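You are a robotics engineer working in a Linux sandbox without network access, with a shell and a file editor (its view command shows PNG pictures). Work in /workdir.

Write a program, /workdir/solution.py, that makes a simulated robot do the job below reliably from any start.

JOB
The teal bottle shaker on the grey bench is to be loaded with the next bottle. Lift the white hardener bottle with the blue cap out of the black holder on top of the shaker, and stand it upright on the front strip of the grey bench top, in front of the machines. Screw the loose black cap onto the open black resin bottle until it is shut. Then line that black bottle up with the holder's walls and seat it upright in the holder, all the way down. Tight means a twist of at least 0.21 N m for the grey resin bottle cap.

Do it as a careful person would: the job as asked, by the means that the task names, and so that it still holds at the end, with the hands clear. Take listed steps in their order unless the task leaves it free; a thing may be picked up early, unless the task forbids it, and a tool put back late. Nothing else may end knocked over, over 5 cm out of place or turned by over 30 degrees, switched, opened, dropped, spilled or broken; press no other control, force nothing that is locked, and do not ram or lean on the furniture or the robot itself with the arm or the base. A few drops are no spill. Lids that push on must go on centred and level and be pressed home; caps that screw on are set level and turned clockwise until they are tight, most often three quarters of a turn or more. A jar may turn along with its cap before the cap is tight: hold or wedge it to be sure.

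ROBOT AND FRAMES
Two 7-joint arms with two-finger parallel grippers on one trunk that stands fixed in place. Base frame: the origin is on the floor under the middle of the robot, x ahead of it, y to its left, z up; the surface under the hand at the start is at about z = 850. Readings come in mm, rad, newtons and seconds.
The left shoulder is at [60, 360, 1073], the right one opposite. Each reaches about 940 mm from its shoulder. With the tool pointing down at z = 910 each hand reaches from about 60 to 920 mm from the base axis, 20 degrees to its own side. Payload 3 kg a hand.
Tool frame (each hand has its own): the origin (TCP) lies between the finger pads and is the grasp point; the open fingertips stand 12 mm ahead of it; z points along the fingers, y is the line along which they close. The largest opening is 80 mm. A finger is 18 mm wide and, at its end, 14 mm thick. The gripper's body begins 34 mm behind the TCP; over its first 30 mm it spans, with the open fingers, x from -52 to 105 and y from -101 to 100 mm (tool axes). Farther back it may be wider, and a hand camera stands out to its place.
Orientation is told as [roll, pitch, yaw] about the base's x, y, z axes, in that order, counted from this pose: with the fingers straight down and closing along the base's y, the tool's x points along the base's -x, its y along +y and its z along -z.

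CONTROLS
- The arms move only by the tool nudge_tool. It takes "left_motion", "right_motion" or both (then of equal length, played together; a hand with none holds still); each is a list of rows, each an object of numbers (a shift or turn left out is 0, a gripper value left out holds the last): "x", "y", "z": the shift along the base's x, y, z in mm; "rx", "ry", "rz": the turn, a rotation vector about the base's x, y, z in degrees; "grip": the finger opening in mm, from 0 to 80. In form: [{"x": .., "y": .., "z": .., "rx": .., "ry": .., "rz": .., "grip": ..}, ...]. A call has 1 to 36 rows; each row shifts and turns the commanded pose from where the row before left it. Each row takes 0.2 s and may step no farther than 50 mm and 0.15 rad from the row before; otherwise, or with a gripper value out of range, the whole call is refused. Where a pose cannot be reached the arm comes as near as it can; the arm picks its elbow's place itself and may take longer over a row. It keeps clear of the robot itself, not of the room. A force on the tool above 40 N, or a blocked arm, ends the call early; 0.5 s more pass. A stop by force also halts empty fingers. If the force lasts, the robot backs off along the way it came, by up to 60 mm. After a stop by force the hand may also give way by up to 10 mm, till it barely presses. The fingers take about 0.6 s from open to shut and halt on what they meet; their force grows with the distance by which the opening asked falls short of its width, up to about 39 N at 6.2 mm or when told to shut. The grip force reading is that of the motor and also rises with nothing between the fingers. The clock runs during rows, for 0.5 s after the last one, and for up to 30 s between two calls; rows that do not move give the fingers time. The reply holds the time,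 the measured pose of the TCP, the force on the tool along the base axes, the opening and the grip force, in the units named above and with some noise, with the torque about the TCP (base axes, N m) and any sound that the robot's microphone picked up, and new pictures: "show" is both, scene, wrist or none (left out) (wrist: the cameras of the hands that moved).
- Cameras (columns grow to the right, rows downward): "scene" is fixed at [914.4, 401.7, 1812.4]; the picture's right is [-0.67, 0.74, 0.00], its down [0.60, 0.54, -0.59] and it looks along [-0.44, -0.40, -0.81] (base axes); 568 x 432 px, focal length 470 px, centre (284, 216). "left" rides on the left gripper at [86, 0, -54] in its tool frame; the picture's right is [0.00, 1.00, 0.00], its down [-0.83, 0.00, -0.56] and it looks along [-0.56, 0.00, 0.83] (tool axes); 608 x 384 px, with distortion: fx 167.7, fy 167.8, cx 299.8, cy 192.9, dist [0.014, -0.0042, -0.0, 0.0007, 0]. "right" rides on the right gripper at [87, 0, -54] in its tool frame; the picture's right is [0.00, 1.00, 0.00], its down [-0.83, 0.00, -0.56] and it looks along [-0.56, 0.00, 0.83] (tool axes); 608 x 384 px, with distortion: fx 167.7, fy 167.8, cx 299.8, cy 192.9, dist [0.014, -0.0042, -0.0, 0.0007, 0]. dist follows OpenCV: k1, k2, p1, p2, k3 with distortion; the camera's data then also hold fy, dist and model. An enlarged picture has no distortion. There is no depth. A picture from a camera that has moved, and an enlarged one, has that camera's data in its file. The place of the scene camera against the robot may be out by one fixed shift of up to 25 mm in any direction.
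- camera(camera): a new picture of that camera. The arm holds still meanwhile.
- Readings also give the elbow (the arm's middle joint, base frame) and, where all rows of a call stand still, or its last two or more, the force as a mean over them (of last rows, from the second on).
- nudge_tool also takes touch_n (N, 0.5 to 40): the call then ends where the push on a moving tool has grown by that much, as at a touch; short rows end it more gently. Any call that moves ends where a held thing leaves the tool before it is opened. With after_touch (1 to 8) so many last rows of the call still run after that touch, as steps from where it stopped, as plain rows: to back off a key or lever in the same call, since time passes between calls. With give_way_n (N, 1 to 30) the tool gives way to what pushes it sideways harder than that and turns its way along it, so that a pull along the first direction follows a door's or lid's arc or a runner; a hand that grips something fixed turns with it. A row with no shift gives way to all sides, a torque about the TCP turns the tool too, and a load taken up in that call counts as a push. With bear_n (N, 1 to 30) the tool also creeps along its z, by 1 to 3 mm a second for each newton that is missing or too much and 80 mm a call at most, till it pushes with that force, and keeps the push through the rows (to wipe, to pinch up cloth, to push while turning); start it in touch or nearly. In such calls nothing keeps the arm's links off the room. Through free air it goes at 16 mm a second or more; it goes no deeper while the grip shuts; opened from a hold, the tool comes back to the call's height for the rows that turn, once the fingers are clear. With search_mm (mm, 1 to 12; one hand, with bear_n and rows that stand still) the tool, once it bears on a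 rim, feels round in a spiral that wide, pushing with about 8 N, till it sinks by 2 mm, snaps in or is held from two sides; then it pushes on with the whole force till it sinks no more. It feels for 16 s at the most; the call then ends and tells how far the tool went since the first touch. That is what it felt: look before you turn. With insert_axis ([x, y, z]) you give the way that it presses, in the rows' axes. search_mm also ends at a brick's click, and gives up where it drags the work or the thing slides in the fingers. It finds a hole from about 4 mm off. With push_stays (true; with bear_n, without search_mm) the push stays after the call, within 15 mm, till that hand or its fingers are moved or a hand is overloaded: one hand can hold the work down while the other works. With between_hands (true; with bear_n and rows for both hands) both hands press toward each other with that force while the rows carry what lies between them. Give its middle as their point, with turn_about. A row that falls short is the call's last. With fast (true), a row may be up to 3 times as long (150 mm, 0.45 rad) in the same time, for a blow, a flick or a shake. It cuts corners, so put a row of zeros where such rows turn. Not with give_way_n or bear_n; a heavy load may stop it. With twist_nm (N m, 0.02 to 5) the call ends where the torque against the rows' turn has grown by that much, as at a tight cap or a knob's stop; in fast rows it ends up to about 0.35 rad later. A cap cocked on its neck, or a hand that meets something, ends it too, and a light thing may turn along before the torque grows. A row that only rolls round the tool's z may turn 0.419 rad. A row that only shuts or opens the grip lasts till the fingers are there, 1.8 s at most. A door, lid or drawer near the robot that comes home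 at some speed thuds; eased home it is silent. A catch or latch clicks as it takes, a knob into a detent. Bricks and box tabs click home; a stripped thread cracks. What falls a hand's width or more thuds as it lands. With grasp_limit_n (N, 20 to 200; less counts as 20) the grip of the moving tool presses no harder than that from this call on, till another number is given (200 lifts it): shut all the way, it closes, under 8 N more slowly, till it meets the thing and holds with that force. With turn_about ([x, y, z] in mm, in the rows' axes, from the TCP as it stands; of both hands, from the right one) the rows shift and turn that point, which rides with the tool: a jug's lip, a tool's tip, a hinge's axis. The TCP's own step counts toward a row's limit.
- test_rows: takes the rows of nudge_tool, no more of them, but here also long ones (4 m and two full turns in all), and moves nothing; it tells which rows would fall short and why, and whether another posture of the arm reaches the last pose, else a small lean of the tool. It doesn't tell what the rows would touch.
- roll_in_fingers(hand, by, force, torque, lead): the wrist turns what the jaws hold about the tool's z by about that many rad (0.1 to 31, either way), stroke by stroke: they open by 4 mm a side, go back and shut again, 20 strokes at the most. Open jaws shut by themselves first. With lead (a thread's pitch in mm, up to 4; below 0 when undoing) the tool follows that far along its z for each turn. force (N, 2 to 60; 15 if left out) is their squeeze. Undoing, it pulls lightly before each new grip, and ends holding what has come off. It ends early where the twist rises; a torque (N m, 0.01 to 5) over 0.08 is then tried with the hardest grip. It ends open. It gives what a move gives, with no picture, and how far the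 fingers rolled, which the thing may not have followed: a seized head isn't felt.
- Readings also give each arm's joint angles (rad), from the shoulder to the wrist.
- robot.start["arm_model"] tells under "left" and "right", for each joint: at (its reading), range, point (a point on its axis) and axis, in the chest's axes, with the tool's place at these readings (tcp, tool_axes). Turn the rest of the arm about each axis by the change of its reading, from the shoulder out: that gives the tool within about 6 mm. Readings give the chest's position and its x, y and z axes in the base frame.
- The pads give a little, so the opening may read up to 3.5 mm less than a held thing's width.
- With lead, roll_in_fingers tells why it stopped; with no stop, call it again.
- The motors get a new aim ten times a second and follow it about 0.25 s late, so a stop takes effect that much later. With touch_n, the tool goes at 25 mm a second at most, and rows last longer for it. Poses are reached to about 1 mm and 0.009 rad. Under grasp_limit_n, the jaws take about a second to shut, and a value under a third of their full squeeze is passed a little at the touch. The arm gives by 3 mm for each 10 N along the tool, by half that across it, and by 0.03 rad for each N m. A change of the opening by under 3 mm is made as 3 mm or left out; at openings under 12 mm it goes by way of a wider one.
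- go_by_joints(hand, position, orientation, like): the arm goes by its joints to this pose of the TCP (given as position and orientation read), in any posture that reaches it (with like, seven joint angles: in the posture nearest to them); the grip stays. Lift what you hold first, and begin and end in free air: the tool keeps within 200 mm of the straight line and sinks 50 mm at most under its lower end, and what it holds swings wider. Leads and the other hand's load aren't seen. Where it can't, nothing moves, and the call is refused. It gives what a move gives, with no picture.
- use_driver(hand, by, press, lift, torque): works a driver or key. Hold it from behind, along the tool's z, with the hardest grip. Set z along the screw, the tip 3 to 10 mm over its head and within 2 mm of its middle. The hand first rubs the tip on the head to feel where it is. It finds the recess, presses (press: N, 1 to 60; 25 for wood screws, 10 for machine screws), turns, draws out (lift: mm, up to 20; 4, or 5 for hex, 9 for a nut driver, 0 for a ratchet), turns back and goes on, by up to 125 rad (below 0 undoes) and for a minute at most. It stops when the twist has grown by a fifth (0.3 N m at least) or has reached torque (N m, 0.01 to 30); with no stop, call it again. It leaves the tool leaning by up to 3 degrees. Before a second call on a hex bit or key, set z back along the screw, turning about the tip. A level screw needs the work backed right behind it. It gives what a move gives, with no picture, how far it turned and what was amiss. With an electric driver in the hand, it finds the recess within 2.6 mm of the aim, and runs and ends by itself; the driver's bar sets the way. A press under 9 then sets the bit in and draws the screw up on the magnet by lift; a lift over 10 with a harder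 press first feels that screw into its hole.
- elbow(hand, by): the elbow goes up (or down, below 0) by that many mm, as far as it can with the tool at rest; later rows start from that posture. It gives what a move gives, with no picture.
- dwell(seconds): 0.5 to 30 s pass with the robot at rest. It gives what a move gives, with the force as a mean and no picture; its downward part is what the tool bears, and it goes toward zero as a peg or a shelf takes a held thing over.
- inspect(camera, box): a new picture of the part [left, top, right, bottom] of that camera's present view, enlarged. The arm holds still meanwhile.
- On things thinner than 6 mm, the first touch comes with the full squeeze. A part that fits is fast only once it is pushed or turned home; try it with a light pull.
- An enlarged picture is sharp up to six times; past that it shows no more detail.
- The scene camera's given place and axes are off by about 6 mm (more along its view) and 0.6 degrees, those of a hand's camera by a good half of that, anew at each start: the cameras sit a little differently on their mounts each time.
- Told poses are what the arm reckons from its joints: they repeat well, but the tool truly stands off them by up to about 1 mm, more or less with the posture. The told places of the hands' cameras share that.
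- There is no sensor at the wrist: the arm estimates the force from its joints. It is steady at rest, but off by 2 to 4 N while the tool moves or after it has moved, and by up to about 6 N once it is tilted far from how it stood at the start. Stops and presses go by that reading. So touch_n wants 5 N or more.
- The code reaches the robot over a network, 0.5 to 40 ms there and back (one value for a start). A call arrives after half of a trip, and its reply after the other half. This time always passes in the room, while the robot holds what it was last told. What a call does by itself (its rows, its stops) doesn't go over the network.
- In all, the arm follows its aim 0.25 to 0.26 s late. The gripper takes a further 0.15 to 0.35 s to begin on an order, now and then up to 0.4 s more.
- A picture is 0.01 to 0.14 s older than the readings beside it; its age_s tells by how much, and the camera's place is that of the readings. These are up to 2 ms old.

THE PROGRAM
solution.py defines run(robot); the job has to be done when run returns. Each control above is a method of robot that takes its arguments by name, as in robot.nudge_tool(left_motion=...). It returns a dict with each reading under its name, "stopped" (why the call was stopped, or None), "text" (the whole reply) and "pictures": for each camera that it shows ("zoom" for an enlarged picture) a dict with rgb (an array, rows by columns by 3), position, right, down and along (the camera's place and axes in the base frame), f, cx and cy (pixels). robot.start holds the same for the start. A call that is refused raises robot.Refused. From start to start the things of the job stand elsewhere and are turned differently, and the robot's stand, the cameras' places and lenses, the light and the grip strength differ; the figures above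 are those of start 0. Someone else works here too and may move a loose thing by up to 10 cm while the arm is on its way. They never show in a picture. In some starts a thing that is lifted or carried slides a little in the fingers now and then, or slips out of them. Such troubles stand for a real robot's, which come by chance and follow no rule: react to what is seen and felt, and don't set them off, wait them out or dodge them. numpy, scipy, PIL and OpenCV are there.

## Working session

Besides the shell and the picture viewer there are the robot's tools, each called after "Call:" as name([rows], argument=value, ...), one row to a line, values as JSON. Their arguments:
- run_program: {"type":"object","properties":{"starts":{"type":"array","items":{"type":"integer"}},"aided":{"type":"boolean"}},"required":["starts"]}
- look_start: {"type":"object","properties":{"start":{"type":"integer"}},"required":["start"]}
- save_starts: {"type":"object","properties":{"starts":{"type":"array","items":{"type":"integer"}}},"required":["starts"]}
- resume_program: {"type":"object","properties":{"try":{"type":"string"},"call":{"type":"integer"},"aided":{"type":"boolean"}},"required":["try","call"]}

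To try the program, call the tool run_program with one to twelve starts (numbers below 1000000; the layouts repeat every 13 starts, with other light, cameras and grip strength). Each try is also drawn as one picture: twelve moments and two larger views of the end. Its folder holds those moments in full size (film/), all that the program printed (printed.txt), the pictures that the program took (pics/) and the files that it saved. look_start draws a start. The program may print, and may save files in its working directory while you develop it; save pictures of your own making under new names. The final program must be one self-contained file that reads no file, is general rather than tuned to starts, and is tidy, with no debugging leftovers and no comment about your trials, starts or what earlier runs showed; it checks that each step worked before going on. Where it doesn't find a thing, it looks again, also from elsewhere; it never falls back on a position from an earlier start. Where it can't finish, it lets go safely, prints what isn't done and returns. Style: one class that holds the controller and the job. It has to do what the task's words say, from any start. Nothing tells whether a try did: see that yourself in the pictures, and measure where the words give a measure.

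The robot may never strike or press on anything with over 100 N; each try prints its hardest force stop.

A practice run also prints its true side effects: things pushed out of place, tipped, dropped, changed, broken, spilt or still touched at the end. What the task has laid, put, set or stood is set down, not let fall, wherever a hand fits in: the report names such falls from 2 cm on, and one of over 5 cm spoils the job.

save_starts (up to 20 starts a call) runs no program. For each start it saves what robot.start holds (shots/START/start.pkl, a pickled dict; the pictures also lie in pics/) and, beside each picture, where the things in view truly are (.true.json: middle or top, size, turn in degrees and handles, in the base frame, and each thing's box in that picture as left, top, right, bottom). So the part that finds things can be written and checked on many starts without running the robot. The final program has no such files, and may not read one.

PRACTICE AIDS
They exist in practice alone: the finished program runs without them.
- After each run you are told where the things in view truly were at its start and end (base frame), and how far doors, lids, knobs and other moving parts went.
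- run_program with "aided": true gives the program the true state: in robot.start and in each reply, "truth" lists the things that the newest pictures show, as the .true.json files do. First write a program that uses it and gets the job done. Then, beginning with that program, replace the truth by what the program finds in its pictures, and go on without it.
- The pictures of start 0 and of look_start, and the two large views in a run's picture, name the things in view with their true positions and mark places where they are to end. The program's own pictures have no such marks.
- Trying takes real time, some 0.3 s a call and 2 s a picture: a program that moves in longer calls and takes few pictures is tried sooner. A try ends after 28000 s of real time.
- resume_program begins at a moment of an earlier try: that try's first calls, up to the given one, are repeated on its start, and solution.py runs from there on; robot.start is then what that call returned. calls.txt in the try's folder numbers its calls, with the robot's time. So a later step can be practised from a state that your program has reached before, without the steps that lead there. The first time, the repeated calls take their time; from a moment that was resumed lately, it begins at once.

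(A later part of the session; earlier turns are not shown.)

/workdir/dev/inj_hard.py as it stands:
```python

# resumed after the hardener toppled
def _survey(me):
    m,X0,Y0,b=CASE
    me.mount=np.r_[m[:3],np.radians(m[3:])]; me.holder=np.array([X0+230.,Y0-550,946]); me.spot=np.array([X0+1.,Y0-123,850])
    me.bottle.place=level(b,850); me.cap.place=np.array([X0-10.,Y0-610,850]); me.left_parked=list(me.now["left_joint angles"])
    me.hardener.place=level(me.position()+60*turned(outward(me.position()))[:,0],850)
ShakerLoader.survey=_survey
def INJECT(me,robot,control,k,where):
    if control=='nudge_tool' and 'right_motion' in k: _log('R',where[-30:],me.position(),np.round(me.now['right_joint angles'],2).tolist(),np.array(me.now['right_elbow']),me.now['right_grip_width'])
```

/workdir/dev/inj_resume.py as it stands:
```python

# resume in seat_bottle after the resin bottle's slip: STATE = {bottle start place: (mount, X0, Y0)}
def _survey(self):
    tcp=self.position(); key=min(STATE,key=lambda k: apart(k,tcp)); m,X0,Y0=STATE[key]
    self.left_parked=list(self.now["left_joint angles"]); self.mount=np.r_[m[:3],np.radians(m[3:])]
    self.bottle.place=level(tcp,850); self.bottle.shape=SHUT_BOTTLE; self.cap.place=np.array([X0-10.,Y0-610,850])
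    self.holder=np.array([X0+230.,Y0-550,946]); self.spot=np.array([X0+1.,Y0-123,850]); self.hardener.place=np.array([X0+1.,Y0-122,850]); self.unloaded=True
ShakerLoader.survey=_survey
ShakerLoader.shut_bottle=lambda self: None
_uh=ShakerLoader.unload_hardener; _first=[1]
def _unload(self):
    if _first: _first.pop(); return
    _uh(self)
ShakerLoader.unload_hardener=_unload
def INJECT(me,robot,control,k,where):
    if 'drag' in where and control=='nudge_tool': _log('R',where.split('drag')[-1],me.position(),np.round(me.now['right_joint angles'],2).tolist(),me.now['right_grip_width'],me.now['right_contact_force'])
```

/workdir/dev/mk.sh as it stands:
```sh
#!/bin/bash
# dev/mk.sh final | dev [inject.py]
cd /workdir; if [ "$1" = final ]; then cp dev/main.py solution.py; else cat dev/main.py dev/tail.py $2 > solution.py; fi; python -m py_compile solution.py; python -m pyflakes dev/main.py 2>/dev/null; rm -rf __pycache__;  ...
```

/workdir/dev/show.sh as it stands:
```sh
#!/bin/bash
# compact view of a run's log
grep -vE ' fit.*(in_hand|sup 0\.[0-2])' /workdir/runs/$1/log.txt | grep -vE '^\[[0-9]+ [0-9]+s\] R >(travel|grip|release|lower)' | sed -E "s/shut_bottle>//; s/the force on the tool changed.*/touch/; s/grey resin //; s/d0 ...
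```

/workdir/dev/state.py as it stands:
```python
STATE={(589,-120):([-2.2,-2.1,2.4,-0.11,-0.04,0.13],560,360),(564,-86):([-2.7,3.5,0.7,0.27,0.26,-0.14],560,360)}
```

Call:
resume_program(try="020_start334", call=79, aided=true)

```text
start 334: the program ran to its end; ended at 346 s after 139 calls; force stops 0; side effects: none; picture: runs/047_start334/film.png
truly, at the start (base frame, mm): hardener bottle middle [740.0, -190.0, 1020.0], turned 90.0 degrees; resin bench front edge top [510.0, 360.0, 850.0], turned -90.0 degrees; grey resin bottle middle [514.0, -119.0, 934.0], turned 30.0 degrees; hardener bottle cap middle [740.0, -190.0, 1087.0], turned 90.0 degrees; stirring stick middle [646.0, -460.0, 920.0], turned 90.0 degrees; ultrasonic cleaner lid middle [754.0, 130.0, 1005.0], turned to -0.0 degrees (shut 0.0, open 95.0); stirrer pot middle [630.0, -460.0, 890.0], turned 90.0 degrees; bottle shaker plug middle [690.0, -345.0, 882.0], turned 90.0 degrees; mixing cup middle [520.0, -530.0, 893.0], turned -110.0 degrees; vacuum pot power switch middle [725.0, -495.0, 905.0], turned to -7.0 degrees (shut -7.0, open 7.0); sooty hot end middle [520.0, 80.0, 873.0], turned -90.0 degrees; ultrasonic cleaner clean button middle [674.0, 155.0, 898.0], slid to -0.0 (shut 0.0, open 3.0); bottle shaker holder middle [740.0, -190.0, 960.0], slid to -0.0 (shut -8.0, open 8.0); vacuum pot lid middle [838.0, -590.0, 1074.0], turned to -0.0 degrees (shut 0.0, open 100.0); sooty hot end middle [520.0, 150.0, 873.0], turned -90.0 degrees; ultrasonic cleaner power switch middle [674.0, 200.0, 902.0], turned to -7.0 degrees (shut -7.0, open 7.0)
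truly, at the end (base frame, mm): hardener bottle middle [510.0, 237.0, 924.0], turned 129.0 degrees; resin bench front edge top [510.0, 360.0, 850.0], turned -90.0 degrees; grey resin bottle middle [739.0, -190.0, 1030.0], turned 0.0 degrees; hardener bottle cap middle [510.0, 237.0, 991.0], turned 129.0 degrees; sooty hot end middle [520.0, 150.0, 873.0], turned -90.0 degrees; ultrasonic cleaner lid middle [754.0, 130.0, 1005.0], turned to -0.0 degrees (shut 0.0, open 95.0); sooty hot end middle [520.0, 80.0, 873.0], turned -90.0 degrees; ultrasonic cleaner power switch middle [674.0, 200.0, 902.0], turned to -7.0 degrees (shut -7.0, open 7.0); ultrasonic cleaner clean button middle [674.0, 155.0, 898.0], slid to -0.0 (shut 0.0, open 3.0); curing chamber door middle [662.0, 466.0, 1044.0], turned to 0.0 degrees (shut 0.0, open 110.0); washed resin rabbit middle [514.0, 510.0, 882.0], turned -90.0 degrees; washed resin castle middle [510.0, 410.0, 882.0], turned -90.0 degrees
truly, parts that move: ultrasonic cleaner lid turns from 0 (shut) to 95 (open) degrees: -0 at the start, -0 to -0 on the way, -0 at the end; vacuum pot power switch turns from -7 (shut) to 7 (open) degrees: -7 at the start, -7 to -7 on the way, -7 at the end; ultrasonic cleaner clean button slides from 0 (shut) to 3 (open) mm: -0 at the start, -0 to -0 on the way, -0 at the end; bottle shaker holder slides from -8 (shut) to 8 (open) mm: -0 at the start, -0 to -0 on the way, 0 at the end; vacuum pot lid turns from 0 (shut) to 100 (open) degrees: -0 at the start, -0 to -0 on the way, -0 at the end; ultrasonic cleaner power switch turns from -7 (shut) to 7 (open) degrees: -7 at the start, -7 to -7 on the way, -7 at the end; bottle shaker mix button slides from 0 (shut) to 3 (open) mm: -0 at the start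, -0 to -0 on the way, -0 at the end; vacuum pot valve turns from 0 (shut) to 90 (open) degrees: 0 at the start, 0 to 0 on the way, 0 at the end
The shaker is loaded.
```

```bash
cd /workdir; dev/show.sh 046_start541 170 | head -60; echo; dev/show.sh 047_start334 170 | head -70
```

```text
[6 143s] fit1 pick_cap>find>locate black cap [ 562.9 -203.9  850.3] tilt 0.5 sup 1.00 err [-0.2 -1.   0.3] ttilt 0
[10 147s] fit2 pick_cap>find>locate resin bottle [532.3 -93.2 850.2] tilt 0.1 sup 0.86 err [ 0.  -0.1  0.2] ttilt 0
[11 147s] R >drag>descend>travel>rise [ 562.3 -204.4 1130.8] [-0. -0. 90.] 79.9 [1.4, -0.6, -0.2]
[12 148s] R p_out>drag>descend>travel [ 562.3 -204.1 1184.7] [-0. -0. 90.] 79.9 [0.7, 0.1, -1.9]
[13 153s] R draw_cap_out>drag>descend [ 562.5 -204.2 1185. ] [ 27.  -0. -40.] 79.9 [1.5, -1.3, -0.6]
[14 165s] R ap>draw_cap_out>drag>grip [ 562.3 -204.5  904.8] [ 27.  -0. -40.] 79.9 [1.1, -1.2, -0.5]
[15 167s] R p_out>drag>lower_to_touch [ 562.4 -204.8  904.9] [ 27.  -0. -40.] 0.0 [1.6, -0.9, -1.3]
[15 169s] nudge_tool pick_cap>draw_cap_out>drag>lower_to_touch [ 562.8 -204.2  886.7] w 0.0 ['stopped in row 10 (right hand): touch
[16 169s] R ick_cap>draw_cap_out>drag [ 562.8 -204.2  886.7] [ 27.  -0. -40.] 0.0 [1.6, -1.6, 0.5]
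[16 173s] NOW bottle cap [ 541. -239.  860.] was [ 563. -203.  860.] tilt 0
[17 173s] R ick_cap>draw_cap_out>drag [ 539.5 -241.6  886. ] [ 27.  -0. -40.] 0.0 [2.3, -0.3, 6.8]
[18 174s] R ick_cap>draw_cap_out>drag [ 539.5 -242.3  913.3] [ 27.  -0. -40.] 0.0 [1.2, 0.4, 0.2]
[19 175s] R cap_out>drag>release>grip [ 539.8 -242.2  916.1] [ 27.  -0. -40.] 0.0 [0.6, 0.3, -0.4]
[23 183s] fit3 pick_cap>find>locate black cap [ 540.9 -240.9  850.6] tilt 0.3 sup 1.00 err [-0.2 -0.9  0.6] ttilt 0
[27 187s] fit4 pick_cap>find>locate resin bottle [532.3 -92.8 850.5] tilt 0.1 sup 0.88 err [ 0.1 -0.   0.5] ttilt 0
[32 203s] fit5 pick_cap>pick>confirm>stands>locate black cap [ 541.3 -240.9  850.9] tilt 0.0 sup 1.00 err [ 0.3 -0.9  0.9] ttilt 0
[37 216s] SLID bottle cap [-119.8   27.3 -204.6    0. ] was [-0.1 -0.5 -6.1  0. ] tcp [ 532.8 -242.3 1054.6]
[37 216s] nudge_tool take_from_side>stand_by>travel [ 532.8 -242.3 1054.6] w 0.0 ['heard: thud', 'stopped in row 21 (right hand): the held thing left the tool; the comman
[37 216s] PRINT Could not screw the cap onto the resin bottle: the black cap slipped out of the fingers
[38 218s] nudge_tool clear_hands>release>grip [ 532.7 -242.4 1054.6] w 79.9 ['heard: thud, thud']
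[51 228s] fit12 pick_cap>find>locate black cap [ 675.4 -113.8  849.6] tilt 0.1 sup 0.30 err [262.4 101.2  25.6] ttilt 50
[52 228s] fit13 pick_cap>find>locate black cap [ 681.  -503.4  851.1] tilt 1.6 sup 0.32 err [ 267.7 -288.1   27.1] ttilt 50
[53 228s] fit14 pick_cap>find>locate black cap [ 695.3 -347.6  870. ] tilt 90.0 sup 0.31 err [ 298.3 -133.    30. ] ttilt 50
[54 228s] fit15 pick_cap>find>locate black cap [624.2  14.7 870. ] tilt 90.0 sup 0.30 err [225.4 237.1  30. ] ttilt 50
[62 232s] fit21 pick_cap>find>locate black cap [ 522.1 -125.6  870. ] tilt 90.0 sup 0.37 err [113.4 104.8  30. ] ttilt 50
[67 238s] fit24 pick_cap>find>locate black cap [615.8 -57.8 850.4] tilt 0.3 sup 0.37 err [202.7 157.2  26.4] ttilt 50
[69 238s] fit26 pick_cap>find>locate black cap [ 692.7 -356.3  870. ] tilt 90.0 sup 0.42 err [ 295.7 -142.1   30. ] ttilt 50
[70 238s] fit27 pick_cap>find>locate black cap [604.8 -63.8 870. ] tilt 90.0 sup 0.31 err [204.8 160.6  30. ] ttilt 50
[71 238s] PRINT Could not screw the cap onto the resin bottle: the black cap is not to be found
[83 246s] fit36 pick_cap>find>locate black cap [ 680.7 -503.1  851. ] tilt 1.5 sup 0.33 err [ 267.4 -287.9   27. ] ttilt 50
[84 246s] fit37 pick_cap>find>locate black cap [ 695.1 -347.6  870. ] tilt 90.0 sup 0.30 err [ 298.1 -132.9   30. ] ttilt 50
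[86 246s] fit39 pick_cap>find>locate black cap [ 677.7 -506.4  870. ] tilt 90.0 sup 0.37 err [ 256.5 -277.6   30. ] ttilt 50
[98 257s] fit47 pick_cap>find>locate black cap [615.9 -56.6 850.2] tilt 0.3 sup 0.37 err [202.8 158.4  26.2] ttilt 50
[100 257s] fit49 pick_cap>find>locate black cap [ 693.1 -356.2  870.1] tilt 90.0 sup 0.42 err [ 296.  -142.    30.1] ttilt 50
[101 257s] fit50 pick_cap>find>locate black cap [604.9 -62.8 870. ] tilt 90.0 sup 0.30 err [204.7 161.7  30. ] ttilt 50
[102 257s] fit51 pick_cap>find>locate black cap [ 673.6 -532.1  870. ] tilt 90.0 sup 0.30 err [ 248.6 -306.5   30. ] ttilt 50
[102 257s] PRINT Could not screw the cap onto the resin bottle: the black cap is not to be found
[112 265s] fit57 pick_cap>find>locate black cap [ 715.5 -351.7  850.4] tilt 1.4 sup 0.33 err [ 302.6 -136.3   26.4] ttilt 50
[114 265s] fit59 pick_cap>find>locate black cap [ 680.6 -503.2  851. ] tilt 1.6 sup 0.35 err [ 267.2 -287.9   27. ] ttilt 50
[115 265s] fit60 pick_cap>find>locate black cap [ 696.2 -347.8  870. ] tilt 90.0 sup 0.37 err [ 299.2 -132.9   30. ] ttilt 50
[124 270s] fit67 pick_cap>find>locate black cap [ 522.1 -125.7  870. ] tilt 90.0 sup 0.34 err [113.5 104.7  30. ] ttilt 50
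[125 270s] fit68 pick_cap>find>locate black cap [511.2  63.1 870. ] tilt 90.0 sup 0.30 err [ 95.8 293.9  30. ] ttilt 50
[129 276s] fit70 pick_cap>find>locate black cap [616.7 -57.  850.2] tilt 0.3 sup 0.37 err [203.6 158.   26.2] ttilt 50
[131 276s] fit72 pick_cap>find>locate black cap [ 692.9 -356.1  870.1] tilt 90.0 sup 0.41 err [ 295.9 -141.9   30.1] ttilt 50
[132 276s] fit73 pick_cap>find>locate black cap [605.4 -63.3 870. ] tilt 90.0 sup 0.34 err [205.4 161.   30. ] ttilt 50
[133 276s] PRINT Could not screw the cap onto the resin bottle: the black cap is not to be found
[143 284s] fit80 pick_cap>find>locate black cap [ 715.4 -351.5  850.3] tilt 1.1 sup 0.33 err [ 302.5 -136.2   26.3] ttilt 50
[144 284s] fit81 pick_cap>find>locate black cap [ 674.1 -114.5  849.7] tilt 0.1 sup 0.31 err [261.1 100.6  25.7] ttilt 50
[145 284s] fit82 pick_cap>find>locate black cap [ 680.7 -503.2  851.1] tilt 1.6 sup 0.33 err [ 267.4 -288.    27.1] ttilt 50
[146 284s] fit83 pick_cap>find>locate black cap [ 696.1 -347.6  870. ] tilt 90.0 sup 0.38 err [ 299.  -133.1   30. ] ttilt 50
[148 284s] fit85 pick_cap>find>locate black cap [ 678.  -506.5  870. ] tilt 90.0 sup 0.37 err [ 256.7 -277.8   30. ] ttilt 50
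[155 288s] fit90 pick_cap>find>locate black cap [ 522.1 -125.5  870. ] tilt 90.0 sup 0.36 err [113.5 104.9  30. ] ttilt 50
[160 295s] fit93 pick_cap>find>locate black cap [616.4 -56.5 850.2] tilt 0.3 sup 0.38 err [203.3 158.5  26.2] ttilt 50
[162 295s] fit95 pick_cap>find>locate black cap [ 692.9 -355.8  870.1] tilt 90.0 sup 0.41 err [ 295.9 -141.7   30.1] ttilt 50
[163 295s] fit96 pick_cap>find>locate black cap [605.1 -62.6 870. ] tilt 90.0 sup 0.33 err [205.  161.7  30. ] ttilt 50
[164 295s] PRINT Could not screw the cap onto the resin bottle: the black cap is not to be found
[174 303s] fit103 pick_cap>find>locate black cap [ 715.2 -351.4  850.5] tilt 1.4 sup 0.31 err [ 302.3 -136.    26.5] ttilt 50
[176 303s] fit105 pick_cap>find>locate black cap [ 680.3 -502.9  851.1] tilt 1.6 sup 0.35 err [ 266.9 -287.6   27.1] ttilt 50
[177 303s] fit106 pick_cap>find>locate black cap [ 695.8 -347.6  870. ] tilt 90.0 sup 0.37 err [ 298.8 -133.1   30. ] ttilt 50
[186 307s] fit113 pick_cap>find>locate black cap [ 522.2 -125.5  870. ] tilt 90.0 sup 0.35 err [113.7 104.9  30. ] ttilt 50

[5 100s] fit1 pick_cap>find>locate black cap [ 581.9 -107.9  870. ] tilt 90.1 sup 0.34 err [ 1.  -7.7  4. ] ttilt 0
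[12 103s] fit6 pick_cap>find>locate black cap [ 675.  -115.8  850.2] tilt 0.6 sup 0.32 err [ 78.8 -20.8   0.2] ttilt 0
[13 103s] fit7 pick_cap>find>locate black cap [ 696.4 -348.6  870. ] tilt 90.0 sup 0.36 err [ 116.4 -253.8    4. ] ttilt 0
[14 103s] fit8 pick_cap>find>locate black cap [604.2 -26.4 870. ] tilt 90.0 sup 0.34 err [22.3 76.1  4. ] ttilt 0
[18 107s] fit10 pick_cap>find>locate black cap [595.5 -96.2 850.3] tilt 0.3 sup 1.00 err [-0.6 -1.2  0.3] ttilt 0
[22 111s] fit11 pick_cap>find>locate resin bottle [ 513.7 -119.8  850.8] tilt 0.5 sup 0.70 err [ 1.1 -0.9  0.8] ttilt 0
[23 111s] R >pick>descend>travel>rise [ 595.8  -96.2 1130.8] [ 0. -0. 90.] 80.0 [-1.6, 0.1, 1.8]
[24 113s] R aside>pick>descend>travel [ 595.1  -96.3 1184.5] [ 0. -0. 90.] 80.0 [-1.0, -0.5, -0.9]
[25 115s] R bottle_aside>pick>descend [ 515.6 -120.2 1184.8] [ 0. -0. 90.] 80.0 [2.6, 0.9, 0.8]
[27 121s] fit12 pick_cap>draw_cap_out>stand_bottle_aside>pick>confirm>stands>locate resin bottle [ 513.8 -119.1  850.6] tilt 0.1 sup 0.87 err [-0.   0.2  0.6] ttilt 0
[28 121s] R t>stand_bottle_aside>pick [ 515.8 -120.  1062.7] [ 0.  0. 90.] 80.0 [1.1, -0.1, 1.9]
[29 123s] R ttle_aside>pick>take>grip [ 515.  -120.3 1018. ] [ 0. -0. 90.] 80.0 [0.6, 2.0, 0.6]
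[30 125s] R nd_bottle_aside>pick>take [ 514.9 -120.3 1018.1] [ 0. -0. 90.] 33.8 [0.1, 2.0, 0.5]
[31 126s] R ap_out>stand_bottle_aside [ 515.1 -120.5 1037.8] [ 0. -0. 90.] 33.8 [0.6, 0.0, -5.2]
[32 129s] R ttle_aside>lower_to_touch [ 486.  -240.2 1038.2] [ 0. -0. 90.] 33.8 [2.1, 2.1, -2.4]
[32 132s] nudge_tool pick_cap>draw_cap_out>stand_bottle_aside>lower_to_touch [ 487.  -240.2 1018.4] w 33.8 ['stopped in row 10 (right hand): touch
[33 132s] R aside>let_go>release>grip [ 487.  -240.2 1018.4] [ 0. -0. 90.] 33.8 [0.1, -0.9, -1.8]
[34 134s] R stand_bottle_aside>let_go [ 486.5 -240.2 1018.3] [ 0. -0. 90.] 80.0 [0.4, 0.4, 0.8]
[38 139s] fit13 pick_cap>find>locate black cap [595.6 -96.  850.6] tilt 0.4 sup 1.00 err [-0.5 -1.   0.6] ttilt 0
[42 142s] fit14 pick_cap>find>locate resin bottle [ 486.5 -239.7  850.9] tilt 0.6 sup 0.42 err [-0.8 -2.   0.8] ttilt 0
[43 142s] R >drag>descend>travel>rise [ 595.8  -95.9 1130.8] [ 0. -0. 90.] 80.0 [0.7, -0.7, 0.2]
[44 144s] R p_out>drag>descend>travel [ 595.2  -96.1 1184.6] [ 0. -0. 90.] 80.0 [1.5, 0.8, 0.5]
[45 147s] R draw_cap_out>drag>descend [ 595.5  -95.9 1184.4] [  0. -30. -10.] 80.0 [0.0, 0.6, 0.9]
[46 159s] R ap>draw_cap_out>drag>grip [594.8 -95.3 904.3] [  0. -30. -10.] 80.0 [0.1, 1.4, -0.4]
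[47 161s] R p_out>drag>lower_to_touch [595.  -96.  904.4] [  0. -30. -10.] 0.0 [0.3, 1.2, 0.4]
[47 164s] nudge_tool pick_cap>draw_cap_out>drag>lower_to_touch [595.4 -95.8 885. ] w 0.0 ['stopped in row 11 (right hand): touch
[48 164s] R ick_cap>draw_cap_out>drag [595.4 -95.8 885. ] [  0. -30. -10.] 0.0 [1.4, 0.4, 1.7]
[48 167s] NOW bottle cap [554. -95. 860.] was [596. -95. 860.] tilt 0
[49 167s] R ick_cap>draw_cap_out>drag [550.3 -96.1 884.6] [  0. -30. -10.] 0.0 [2.6, 1.0, 4.0]
[50 168s] R ick_cap>draw_cap_out>drag [549.5 -96.2 911.3] [  0. -30. -10.] 0.0 [-1.1, 2.8, 0.6]
[51 169s] R cap_out>drag>release>grip [550.5 -96.2 914.3] [  0. -30. -10.] 0.0 [1.1, 2.1, -1.0]
[55 177s] fit15 pick_cap>find>locate black cap [552.5 -95.5 850.1] tilt 0.3 sup 1.00 err [-0.5 -0.5  0.1] ttilt 0
[59 180s] fit16 pick_cap>find>locate resin bottle [ 486.  -239.5  850.3] tilt 0.1 sup 0.51 err [-0.3 -0.4  0.3] ttilt 0
[64 198s] fit17 pick_cap>pick>confirm>stands>locate black cap [553.  -95.  850.1] tilt 0.2 sup 1.00 err [-0.   0.   0.1] ttilt 0
[69 211s] SLID bottle cap [-2.3  1.8 -6.2  0. ] was [ 1.4 -0.7 -6.6  0. ] tcp [ 485.3 -388.8 1055.2]
[71 211s] fit18 take_from_side>find>locate resin bottle [ 485.4 -238.7  849.7] tilt 0.2 sup 0.60 err [-0.5 -0.4 -0.3] ttilt 0
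[75 216s] fit19 take_from_side>stands>locate resin bottle [ 485.1 -238.9  849.3] tilt 0.2 sup 0.58 err [-0.6  0.7 -0.7] ttilt 0
[78 223s] fit20 take_from_side>stands>locate resin bottle [ 485.1 -239.   849.5] tilt 0.2 sup 0.60 err [-0.5 -0.1 -0.5] ttilt 0
[81 226s] fit21 take_from_side>stands>locate resin bottle [ 485.  -239.   849.3] tilt 0.2 sup 0.63 err [-0.4  0.2 -0.7] ttilt 0
[86 234s] fit22 set_cap_on_neck resin bottle [ 485.9 -239.7  850. ] tilt 0.3 sup 0.74 err [-0.1  0.3  0. ] ttilt 0
[91 238s] nudge_tool set_cap_on_neck>lower_to_touch [ 485.3 -238.5 1034.4] w 38.8 ['stopped in row 5 (right hand): touch
[92 243s] nudge_tool set_cap_on_neck [ 485.1 -240.3 1020.8] w 38.8 ['the right tool went since the first touch: [-0.4, -1.9, -13.5]', 'stopped in row 2 (right hand): it s
[96 275s] roll_in_fingers screw_cap [ 485.  -239.3 1016.1] w 60.2 ['fingers rolled: 4.381', 'strokes: 4', 'stopped: the twist at the wrist rose to the torque asked for']
[98 279s] nudge_tool screw_cap [ 485.1 -239.7 1016. ] w 39.0 ['stopped in row 6 (right hand): the torque grew by the amount asked; the commanded pose is now the measured 
[110 302s] fit24 seat_bottle>measure_holder holder [ 740.1 -190.5  946.1] tilt 0.0 sup 0.92 err [ 0.1 -0.5  0.1] ttilt None
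[114 306s] fit25 seat_bottle>find_bottle>find>locate resin bottle [ 484.9 -240.5  850.4] tilt 0.2 sup 0.94 err [-0.7 -0.2  0.4] ttilt 0
[117 308s] fit26 seat_bottle>turn_to_walls>confirm>stands>locate resin bottle [ 485.4 -240.1  849.8] tilt 0.2 sup 0.73 err [-0.2  0.1 -0.2] ttilt 0
[117 308s] label -59.91524843630114 -61.0
[122 318s] fit27 seat_bottle>pick>confirm>stands>locate resin bottle [ 485.3 -239.7  849.7] tilt 0.2 sup 0.79 err [-0.3  0.2 -0.3] ttilt 0
[131 337s] nudge_tool seat_bottle>put_down>lower_onto>lower_to_touch [ 740.1 -190.2 1104.3] w 38.6 ['stopped in row 32 (right hand): touch
[135 340s] fit29 seat_bottle>confirm>stands>locate resin bottle [ 736.8 -190.6  945.4] tilt 0.5 sup 0.95 err [-0.9 -0.1 -0.6] ttilt 0
[139 346s] fit30 unload_hardener>find_bottle>find>locate hardener [510.6 237.  849.9] tilt 0.3 sup 1.00 err [ 0.1 -0.2 -0.1] ttilt 0
[139 346s] PRINT The shaker is loaded.
```

```bash
cd /workdir; cat dev/state.py dev/inj_resume.py > /tmp/inj.py; dev/mk.sh dev /tmp/inj.py
```

```text
1204 solution.py
```

Call:
resume_program(try="023_start403", call=135, aided=true)

```text
start 403: the program ran to its end; ended at 444 s after 130 calls; force stops 0; side effects: none; picture: runs/048_start403/film.png
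truly, at the start (base frame, mm): hardener bottle middle [789.0, -198.0, 1020.0], turned -97.0 degrees; resin bench front edge top [560.0, 360.0, 850.0], turned -90.0 degrees; grey resin bottle middle [589.0, -120.0, 934.0], turned 54.0 degrees; hardener bottle cap middle [789.0, -198.0, 1087.0], turned -97.0 degrees; ultrasonic cleaner lid middle [804.0, 130.0, 1005.0], turned to -0.0 degrees (shut 0.0, open 95.0); sooty hot end middle [570.0, 150.0, 873.0], turned -90.0 degrees; sooty hot end middle [570.0, 80.0, 873.0], turned -90.0 degrees; grey resin bottle cap middle [550.0, -250.0, 860.0], turned 90.0 degrees; ultrasonic cleaner clean button middle [724.0, 155.0, 898.0], slid to -0.0 (shut 0.0, open 3.0); ultrasonic cleaner power switch middle [723.0, 200.0, 902.0], turned to -7.0 degrees (shut -7.0, open 7.0); bottle shaker holder middle [790.0, -190.0, 960.0], slid to -0.0 (shut -8.0, open 8.0); bottle shaker mix button middle [695.0, -175.0, 898.0], slid to -0.0 (shut 0.0, open 3.0); bottle shaker power switch middle [695.0, -135.0, 902.0], turned to -7.0 degrees (shut -7.0, open 7.0); bottle shaker plug middle [740.0, -345.0, 882.0], turned 90.0 degrees; stirring stick middle [696.0, -460.0, 920.0], turned 90.0 degrees; stirrer pot middle [680.0, -460.0, 890.0], turned 90.0 degrees
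truly, at the end (base frame, mm): hardener bottle middle [560.0, 238.0, 924.0], turned -59.0 degrees; resin bench front edge top [560.0, 360.0, 850.0], turned -90.0 degrees; grey resin bottle middle [791.0, -190.0, 1030.0], turned -179.0 degrees; hardener bottle cap middle [560.0, 238.0, 991.0], turned -59.0 degrees; sooty hot end middle [570.0, 150.0, 873.0], turned -90.0 degrees; sooty hot end middle [570.0, 80.0, 873.0], turned -90.0 degrees; ultrasonic cleaner lid middle [804.0, 130.0, 1005.0], turned to -0.0 degrees (shut 0.0, open 95.0); ultrasonic cleaner clean button middle [724.0, 155.0, 898.0], slid to -0.0 (shut 0.0, open 3.0); ultrasonic cleaner power switch middle [723.0, 200.0, 902.0], turned to -7.0 degrees (shut -7.0, open 7.0); curing chamber door middle [712.0, 466.0, 1044.0], turned to 0.0 degrees (shut 0.0, open 110.0); washed resin rabbit middle [564.0, 510.0, 882.0], turned -90.0 degrees
truly, parts that move: ultrasonic cleaner lid turns from 0 (shut) to 95 (open) degrees: -0 at the start, -0 to -0 on the way, -0 at the end; ultrasonic cleaner clean button slides from 0 (shut) to 3 (open) mm: -0 at the start, -0 to -0 on the way, -0 at the end; ultrasonic cleaner power switch turns from -7 (shut) to 7 (open) degrees: -7 at the start, -7 to -7 on the way, -7 at the end; bottle shaker holder slides from -8 (shut) to 8 (open) mm: -0 at the start, -0 to -0 on the way, -0 at the end; bottle shaker mix button slides from 0 (shut) to 3 (open) mm: -0 at the start, -0 to -0 on the way, -0 at the end; bottle shaker power switch turns from -7 (shut) to 7 (open) degrees: -7 at the start, -7 to -7 on the way, -7 at the end; vacuum pot power switch turns from -7 (shut) to 7 (open) degrees: -7 at the start, -7 to -7 on the way, -7 at the end; vacuum pot lid turns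 from 0 (shut) to 100 (open) degrees: -0 at the start, -0 to -0 on the way, -0 at the end
The shaker is loaded.
```

Call:
resume_program(try="024_start420", call=136, aided=true)

```text
start 420: the program ran to its end; ended at 342 s after 70 calls; force stops 0; side effects: none; picture: runs/049_start420/film.png
truly, at the start (base frame, mm): hardener bottle middle [790.0, -190.0, 1020.0], turned 90.0 degrees; resin bench front edge top [560.0, 360.0, 850.0], turned -90.0 degrees; grey resin bottle middle [564.0, -86.0, 934.0], turned -156.0 degrees; ultrasonic cleaner lid middle [804.0, 130.0, 1005.0], turned to -0.0 degrees (shut 0.0, open 95.0); hardener bottle cap middle [790.0, -190.0, 1087.0], turned 90.0 degrees; ultrasonic cleaner power switch middle [724.0, 200.0, 902.0], turned to -7.0 degrees (shut -7.0, open 7.0); ultrasonic cleaner clean button middle [724.0, 155.0, 898.0], slid to -0.0 (shut 0.0, open 3.0); curing chamber door middle [712.0, 466.0, 1044.0], turned to 0.0 degrees (shut 0.0, open 110.0); sooty hot end middle [570.0, 150.0, 873.0], turned -90.0 degrees; grey resin bottle cap middle [550.0, -250.0, 860.0], turned 90.0 degrees; sooty hot end middle [570.0, 80.0, 873.0], turned -90.0 degrees; bottle shaker mix button middle [695.0, -175.0, 898.0], slid to -0.0 (shut 0.0, open 3.0); bottle shaker holder middle [790.0, -190.0, 960.0], slid to -0.0 (shut -8.0, open 8.0); bottle shaker power switch middle [695.0, -135.0, 902.0], turned to -7.0 degrees (shut -7.0, open 7.0); stirring stick middle [696.0, -460.0, 920.0], turned 90.0 degrees
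truly, at the end (base frame, mm): hardener bottle middle [564.0, 237.0, 924.0], turned 126.0 degrees; resin bench front edge top [560.0, 360.0, 850.0], turned -90.0 degrees; grey resin bottle middle [790.0, -190.0, 1030.0], turned -88.0 degrees; hardener bottle cap middle [564.0, 237.0, 991.0], turned 126.0 degrees; sooty hot end middle [570.0, 150.0, 873.0], turned -90.0 degrees; sooty hot end middle [570.0, 80.0, 873.0], turned -90.0 degrees; ultrasonic cleaner lid middle [804.0, 130.0, 1005.0], turned to -0.0 degrees (shut 0.0, open 95.0); ultrasonic cleaner clean button middle [724.0, 155.0, 898.0], slid to -0.0 (shut 0.0, open 3.0); ultrasonic cleaner power switch middle [724.0, 200.0, 902.0], turned to -7.0 degrees (shut -7.0, open 7.0); curing chamber door middle [712.0, 466.0, 1044.0], turned to 0.0 degrees (shut 0.0, open 110.0); washed resin rabbit middle [564.0, 510.0, 882.0], turned -90.0 degrees
truly, parts that move: ultrasonic cleaner lid turns from 0 (shut) to 95 (open) degrees: -0 at the start, -0 to -0 on the way, -0 at the end; ultrasonic cleaner power switch turns from -7 (shut) to 7 (open) degrees: -7 at the start, -7 to -7 on the way, -7 at the end; ultrasonic cleaner clean button slides from 0 (shut) to 3 (open) mm: -0 at the start, -0 to -0 on the way, -0 at the end; curing chamber door turns from 0 (shut) to 110 (open) degrees: 0 at the start, 0 to 0 on the way, 0 at the end; bottle shaker mix button slides from 0 (shut) to 3 (open) mm: -0 at the start, -0 to -0 on the way, -0 at the end; bottle shaker holder slides from -8 (shut) to 8 (open) mm: -0 at the start, -0 to 0.5 on the way, 0.5 at the end; bottle shaker power switch turns from -7 (shut) to 7 (open) degrees: -7 at the start, -7 to -7 on the way, -7 at the end; vacuum pot power switch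 turns from -7 (shut) to 7 (open) degrees: -7 at the start, -7 to -7 on the way, -7 at the end
The shaker is loaded.
```

```bash
cd /workdir; cp dev/main.py dev/main_v7a.py; (echo "CASE=([2.4,1.8,0.7,0.1,0.12,0.28],610,310,(608,-156))"; cat dev/inj_hard.py) > /tmp/inj.py; dev/mk.sh dev /tmp/inj.py; dev/show.sh 048_start403 150 | grep -vE "fit.*sup 0\.[0-4]" | cut -c1-150 | head -50
```

```text
1198 solution.py
[5 202s] fit1 seat_bottle>measure_holder holder [ 790.  -188.9  946.6] tilt 0.0 sup 0.91 err [-0.   1.1  0.6] ttilt None
[9 206s] fit2 seat_bottle>find_bottle>find>locate resin bottle [ 641.6 -104.5  885.7] tilt 90.0 sup 0.94 err [  25.2   72.1 -107.3] ttilt 90
[10 206s] R >descend>travel [ 533.2 -146.6 1229.2] [0.16, -0.35, 0.22, 2.13, 0.11, 1.0, -0.08] 80.0 [0.1, -2.8, -0.5]
[11 210s] R >descend [ 670.7  -45.5 1184.7] [0.16, 0.16, 0.39, 1.74, -0.42, 0.84, 0.74] 80.0 [-0.6, -1.8, 0.1]
[13 224s] NOW bottle [666. -26. 885.] was [670. -28. 886.] tilt 90
[13 224s] nudge_tool seat_bottle>raise_bottle>draw_bottle_out>drag>lower_to_touch [672.1 -46.  934.8] w 0.0 ['stopped in row 12 (right hand): touch
[14 224s] R  [672.1 -46.  934.8] [0.26, 0.46, 0.21, 1.94, -0.89, 0.39, 1.2] 0.0 [1.3, -0.2, 0.8]
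[14 228s] NOW bottle [639. -17. 886.] was [666. -26. 885.] tilt 90
[15 228s] R  [619.  -26.  932.4] [0.34, 0.37, 0.19, 2.06, -0.95, 0.39, 1.34] 0.0 [0.0, -0.3, 2.4]
[23 235s] fit6 seat_bottle>find_bottle>find>locate resin bottle [609.  -94.1 885.2] tilt 89.8 sup 0.98 err [  25.2   71.6 -119.3] ttilt 90
[24 235s] R >descend>travel [ 613.3  -64.6 1230.2] [0.2, -0.0, 0.3, 1.78, 0.0, 1.02, -0.0] 80.0 [1.3, -1.9, -0.2]
[25 239s] R >descend [ 638.6  -35.7 1184.4] [0.24, 0.06, 0.31, 1.87, -0.3, 0.74, 0.54] 80.0 [1.0, -0.9, -1.7]
[27 254s] NOW bottle [630. -14. 885.] was [637. -17. 886.] tilt 90
[27 254s] nudge_tool seat_bottle>raise_bottle>draw_bottle_out>drag>lower_to_touch [639.3 -36.1 934.3] w 0.0 ['stopped in row 12 (right hand): touch
[28 254s] R  [639.3 -36.1 934.3] [0.37, 0.39, 0.1, 2.07, -0.8, 0.24, 1.02] 0.0 [0.3, -2.0, 1.6]
[28 257s] NOW bottle [603.  -4. 886.] was [630. -14. 885.] tilt 90
[29 257s] R  [586.5 -17.3 933.8] [0.47, 0.31, 0.06, 2.17, -0.89, 0.25, 1.18] 0.0 [-1.8, -1.7, 7.4]
[30 258s] R  [586.5 -17.7 960.7] [0.44, 0.25, 0.11, 2.19, -0.79, 0.29, 1.08] 0.0 [1.8, -0.5, -0.2]
[36 265s] fit8 seat_bottle>find_bottle>find>locate resin bottle [573.9 -80.9 885.4] tilt 89.9 sup 0.97 err [  24.9   70.9 -110.3] ttilt 90
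[37 265s] R >descend>travel [ 581.1  -56.1 1230.4] [0.38, -0.08, 0.14, 1.86, 0.02, 1.01, -0.01] 79.8 [-1.0, -1.7, 0.3]
[38 268s] R >descend [ 604.   -22.3 1183.9] [0.39, -0.03, 0.17, 1.99, -0.03, 0.65, 0.05] 79.8 [0.3, 0.3, -0.4]
[40 283s] nudge_tool seat_bottle>raise_bottle>draw_bottle_out>drag>lower_to_touch [604.1 -22.9 935.8] w 0.0 ['stopped in row 12 (right hand): touch
[41 283s] R  [604.1 -22.9 935.8] [0.46, 0.33, 0.07, 2.22, -0.23, 0.06, 0.22] 0.0 [0.1, 0.6, 1.8]
[41 286s] NOW bottle [575.   7. 885.] was [602.  -3. 886.] tilt 90
[42 286s] R  [552.1  -3.7 934.1] [0.68, 0.26, -0.09, 2.33, -0.32, 0.03, 0.39] 0.0 [0.9, 0.6, 4.1]
[42 288s] NOW bottle [587.   2. 886.] was [575.   7. 885.] tilt 90
[43 288s] R  [552.4  -4.5 961.6] [0.64, 0.2, -0.04, 2.33, -0.28, 0.1, 0.35] 0.0 [0.2, -0.9, -0.6]
[49 294s] fit10 seat_bottle>find_bottle>find>locate resin bottle [559.  -75.8 885.5] tilt 89.9 sup 0.97 err [  25.    71.1 -121.3] ttilt 90
[53 315s] NOW bottle [588.   1. 948.] was [588.   1. 886.] tilt 90
[54 318s] NOW bottle [ 566. -174.  949.] was [588.   1. 948.] tilt 90
[56 322s] NOW bottle [ 550. -177.  948.] was [ 564. -174.  949.] tilt 90
[58 329s] NOW bottle [ 550. -178.  886.] was [ 550. -178.  948.] tilt 90
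[58 329s] nudge_tool seat_bottle>raise_bottle>lower_to_touch [ 560.9 -188.6  891.9] w 71.2 ['stopped in row 27 (right hand): touch
[65 339s] fit12 seat_bottle>find_bottle>find>locate resin bottle [ 611.8 -234.5  885.5] tilt 89.9 sup 0.54 err [ -52.6   52.6 -120.2] ttilt 90
[73 342s] fit18 seat_bottle>find_bottle>find>locate resin bottle [ 611.7 -234.4  885.5] tilt 89.9 sup 0.58 err [ -52.8   52.5 -120.2] ttilt 90
[89 356s] fit30 seat_bottle>find_bottle>find>locate resin bottle [ 611.4 -235.1  885. ] tilt 89.7 sup 0.81 err [ -52.7   52.3 -120.2] ttilt 90
[93 376s] NOW bottle [ 552. -177.  942.] was [ 551. -177.  886.] tilt 90
[94 377s] NOW bottle [ 553. -181.  943.] was [ 552. -177.  942.] tilt 90
[95 381s] NOW bottle [ 560. -201.  943.] was [ 553. -181.  943.] tilt 90
[96 384s] NOW bottle [ 570. -198.  941.] was [ 560. -201.  943.] tilt 90
[97 387s] NOW bottle [ 570. -197.  967.] was [ 570. -198.  941.] tilt 0
[98 391s] NOW bottle [ 572. -200.  934.] was [ 570. -197.  967.] tilt 0
[98 391s] nudge_tool seat_bottle>raise_bottle>lower_to_touch [ 561.2 -189.3  922.9] w 68.9 ['stopped in row 15 (right hand): touch
[105 405s] fit31 seat_bottle>find_bottle>find>locate resin bottle [ 569.4 -201.1  850.2] tilt 0.3 sup 0.87 err [-0.5  0.6  0.2] ttilt 0
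[108 407s] fit32 seat_bottle>turn_to_walls>confirm>stands>locate resin bottle [ 569.2 -201.   850. ] tilt 0.7 sup 0.81 err [-1.6  0.2  0. ] ttilt 0
[108 407s] label -238.1586209529307 -238.0
[113 417s] fit33 seat_bottle>pick>confirm>stands>locate resin bottle [ 569.4 -200.8  849.4] tilt 0.7 sup 0.78 err [-1.1 -0.2 -0.6] ttilt 0
[122 436s] nudge_tool seat_bottle>put_down>lower_onto>lower_to_touch [ 791.8 -189.1 1104.6] w 39.1 ['stopped in row 33 (right hand): touch
[126 439s] fit35 seat_bottle>confirm>stands>locate resin bottle [ 789.9 -189.5  945.5] tilt 0.1 sup 0.87 err [-1.3  0.3 -0.5] ttilt 0
[130 444s] fit36 unload_hardener>find_bottle>find>locate hardener [560.6 239.9 850.4] tilt 0.6 sup 1.00 err [-0.7  1.3  0.4] ttilt 0
```

Call:
resume_program(try="040_start531", call=63, aided=true)

```text
start 531: the program ran to its end; ended at 167 s after 117 calls; force stops 0; side effects: epoxy b tipped; epoxy b was dropped, not set down; epoxy b/cap was dropped, not set down; hardener bottle was let fall 23 cm into its place; picture: runs/050_start531/film.png
truly, at the start (base frame, mm): hardener bottle middle [835.0, -236.0, 1020.0], turned 173.0 degrees; resin bench front edge top [610.0, 310.0, 850.0], turned -90.0 degrees; grey resin bottle middle [608.0, -156.0, 934.0], turned -88.0 degrees; grey resin bottle cap middle [600.0, -300.0, 860.0], turned 90.0 degrees; hardener bottle cap middle [835.0, -236.0, 1087.0], turned 173.0 degrees; ultrasonic cleaner lid middle [854.0, 80.0, 1005.0], turned to -0.0 degrees (shut 0.0, open 95.0); sooty hot end middle [620.0, 100.0, 873.0], turned -90.0 degrees; bottle shaker mix button middle [745.0, -225.0, 898.0], slid to -0.0 (shut 0.0, open 3.0); sooty hot end middle [620.0, 30.0, 873.0], turned -90.0 degrees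; bottle shaker power switch middle [745.0, -185.0, 902.0], turned to -7.0 degrees (shut -7.0, open 7.0); ultrasonic cleaner power switch middle [773.0, 150.0, 902.0], turned to -7.0 degrees (shut -7.0, open 7.0); ultrasonic cleaner clean button middle [774.0, 105.0, 898.0], slid to -0.0 (shut 0.0, open 3.0); bottle shaker holder middle [840.0, -240.0, 960.0], slid to -0.0 (shut -8.0, open 8.0); curing chamber door middle [762.0, 416.0, 1044.0], turned to 0.0 degrees (shut 0.0, open 110.0); stirring stick middle [747.0, -510.0, 920.0], turned 90.0 degrees; bottle shaker plug middle [790.0, -395.0, 882.0], turned 90.0 degrees
truly, at the end (base frame, mm): hardener bottle middle [561.0, 276.0, 882.0], turned -151.0 degrees; resin bench front edge top [610.0, 310.0, 850.0], turned -90.0 degrees; grey resin bottle middle [608.0, -156.0, 934.0], turned -88.0 degrees; bottle shaker power switch middle [745.0, -185.0, 902.0], turned to -7.0 degrees (shut -7.0, open 7.0); bottle shaker mix button middle [745.0, -225.0, 898.0], slid to -0.0 (shut 0.0, open 3.0); grey resin bottle cap middle [600.0, -300.0, 860.0], turned 90.0 degrees; bottle shaker holder middle [840.0, -240.0, 960.0], slid to -0.0 (shut -8.0, open 8.0); sooty hot end middle [620.0, 30.0, 873.0], turned -90.0 degrees; bottle shaker middle [840.0, -240.0, 892.0], turned -90.0 degrees
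truly, parts that move: ultrasonic cleaner lid turns from 0 (shut) to 95 (open) degrees: -0 at the start, -0 to -0 on the way, -0 at the end; bottle shaker mix button slides from 0 (shut) to 3 (open) mm: -0 at the start, -0 to -0 on the way, -0 at the end; bottle shaker power switch turns from -7 (shut) to 7 (open) degrees: -7 at the start, -7 to -7 on the way, -7 at the end; ultrasonic cleaner power switch turns from -7 (shut) to 7 (open) degrees: -7 at the start, -7 to -7 on the way, -7 at the end; ultrasonic cleaner clean button slides from 0 (shut) to 3 (open) mm: -0 at the start, -0 to -0 on the way, -0 at the end; bottle shaker holder slides from -8 (shut) to 8 (open) mm: -0 at the start, -0 to -0 on the way, -0 at the end; curing chamber door turns from 0 (shut) to 110 (open) degrees: 0 at the start, 0 to 0 on the way, 0 at the end; vacuum pot power switch turns from -7 (shut) to 7 (open) degrees: -7 at the start, -7 to -7 on the way, -7 at the end
Could not stand the hardener on the front strip: there is no room for the hand at the hardener
Could not stand the hardener on the front strip: there is no room for the hand at the hardener
Could not stand the hardener on the front strip: there is no room for the hand at the hardener
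Could not stand the hardener on the front strip: there is no room for the hand at the hardener
Could not stand the hardener on the front strip: there is no room for the hand at the hardener
Could not stand the hardener on the front strip: there is no room for the hand at the hardener
Could not stand the hardener on the front strip: there is no room for the hand at the hardener
Could not stand the hardener on the front strip: there is no room for the hand at the hardener
Not done: stand the hardener on the front strip; screw the cap onto the resin bottle; seat the resin bottle in the holder; see that the hardener still stands on the strip
```

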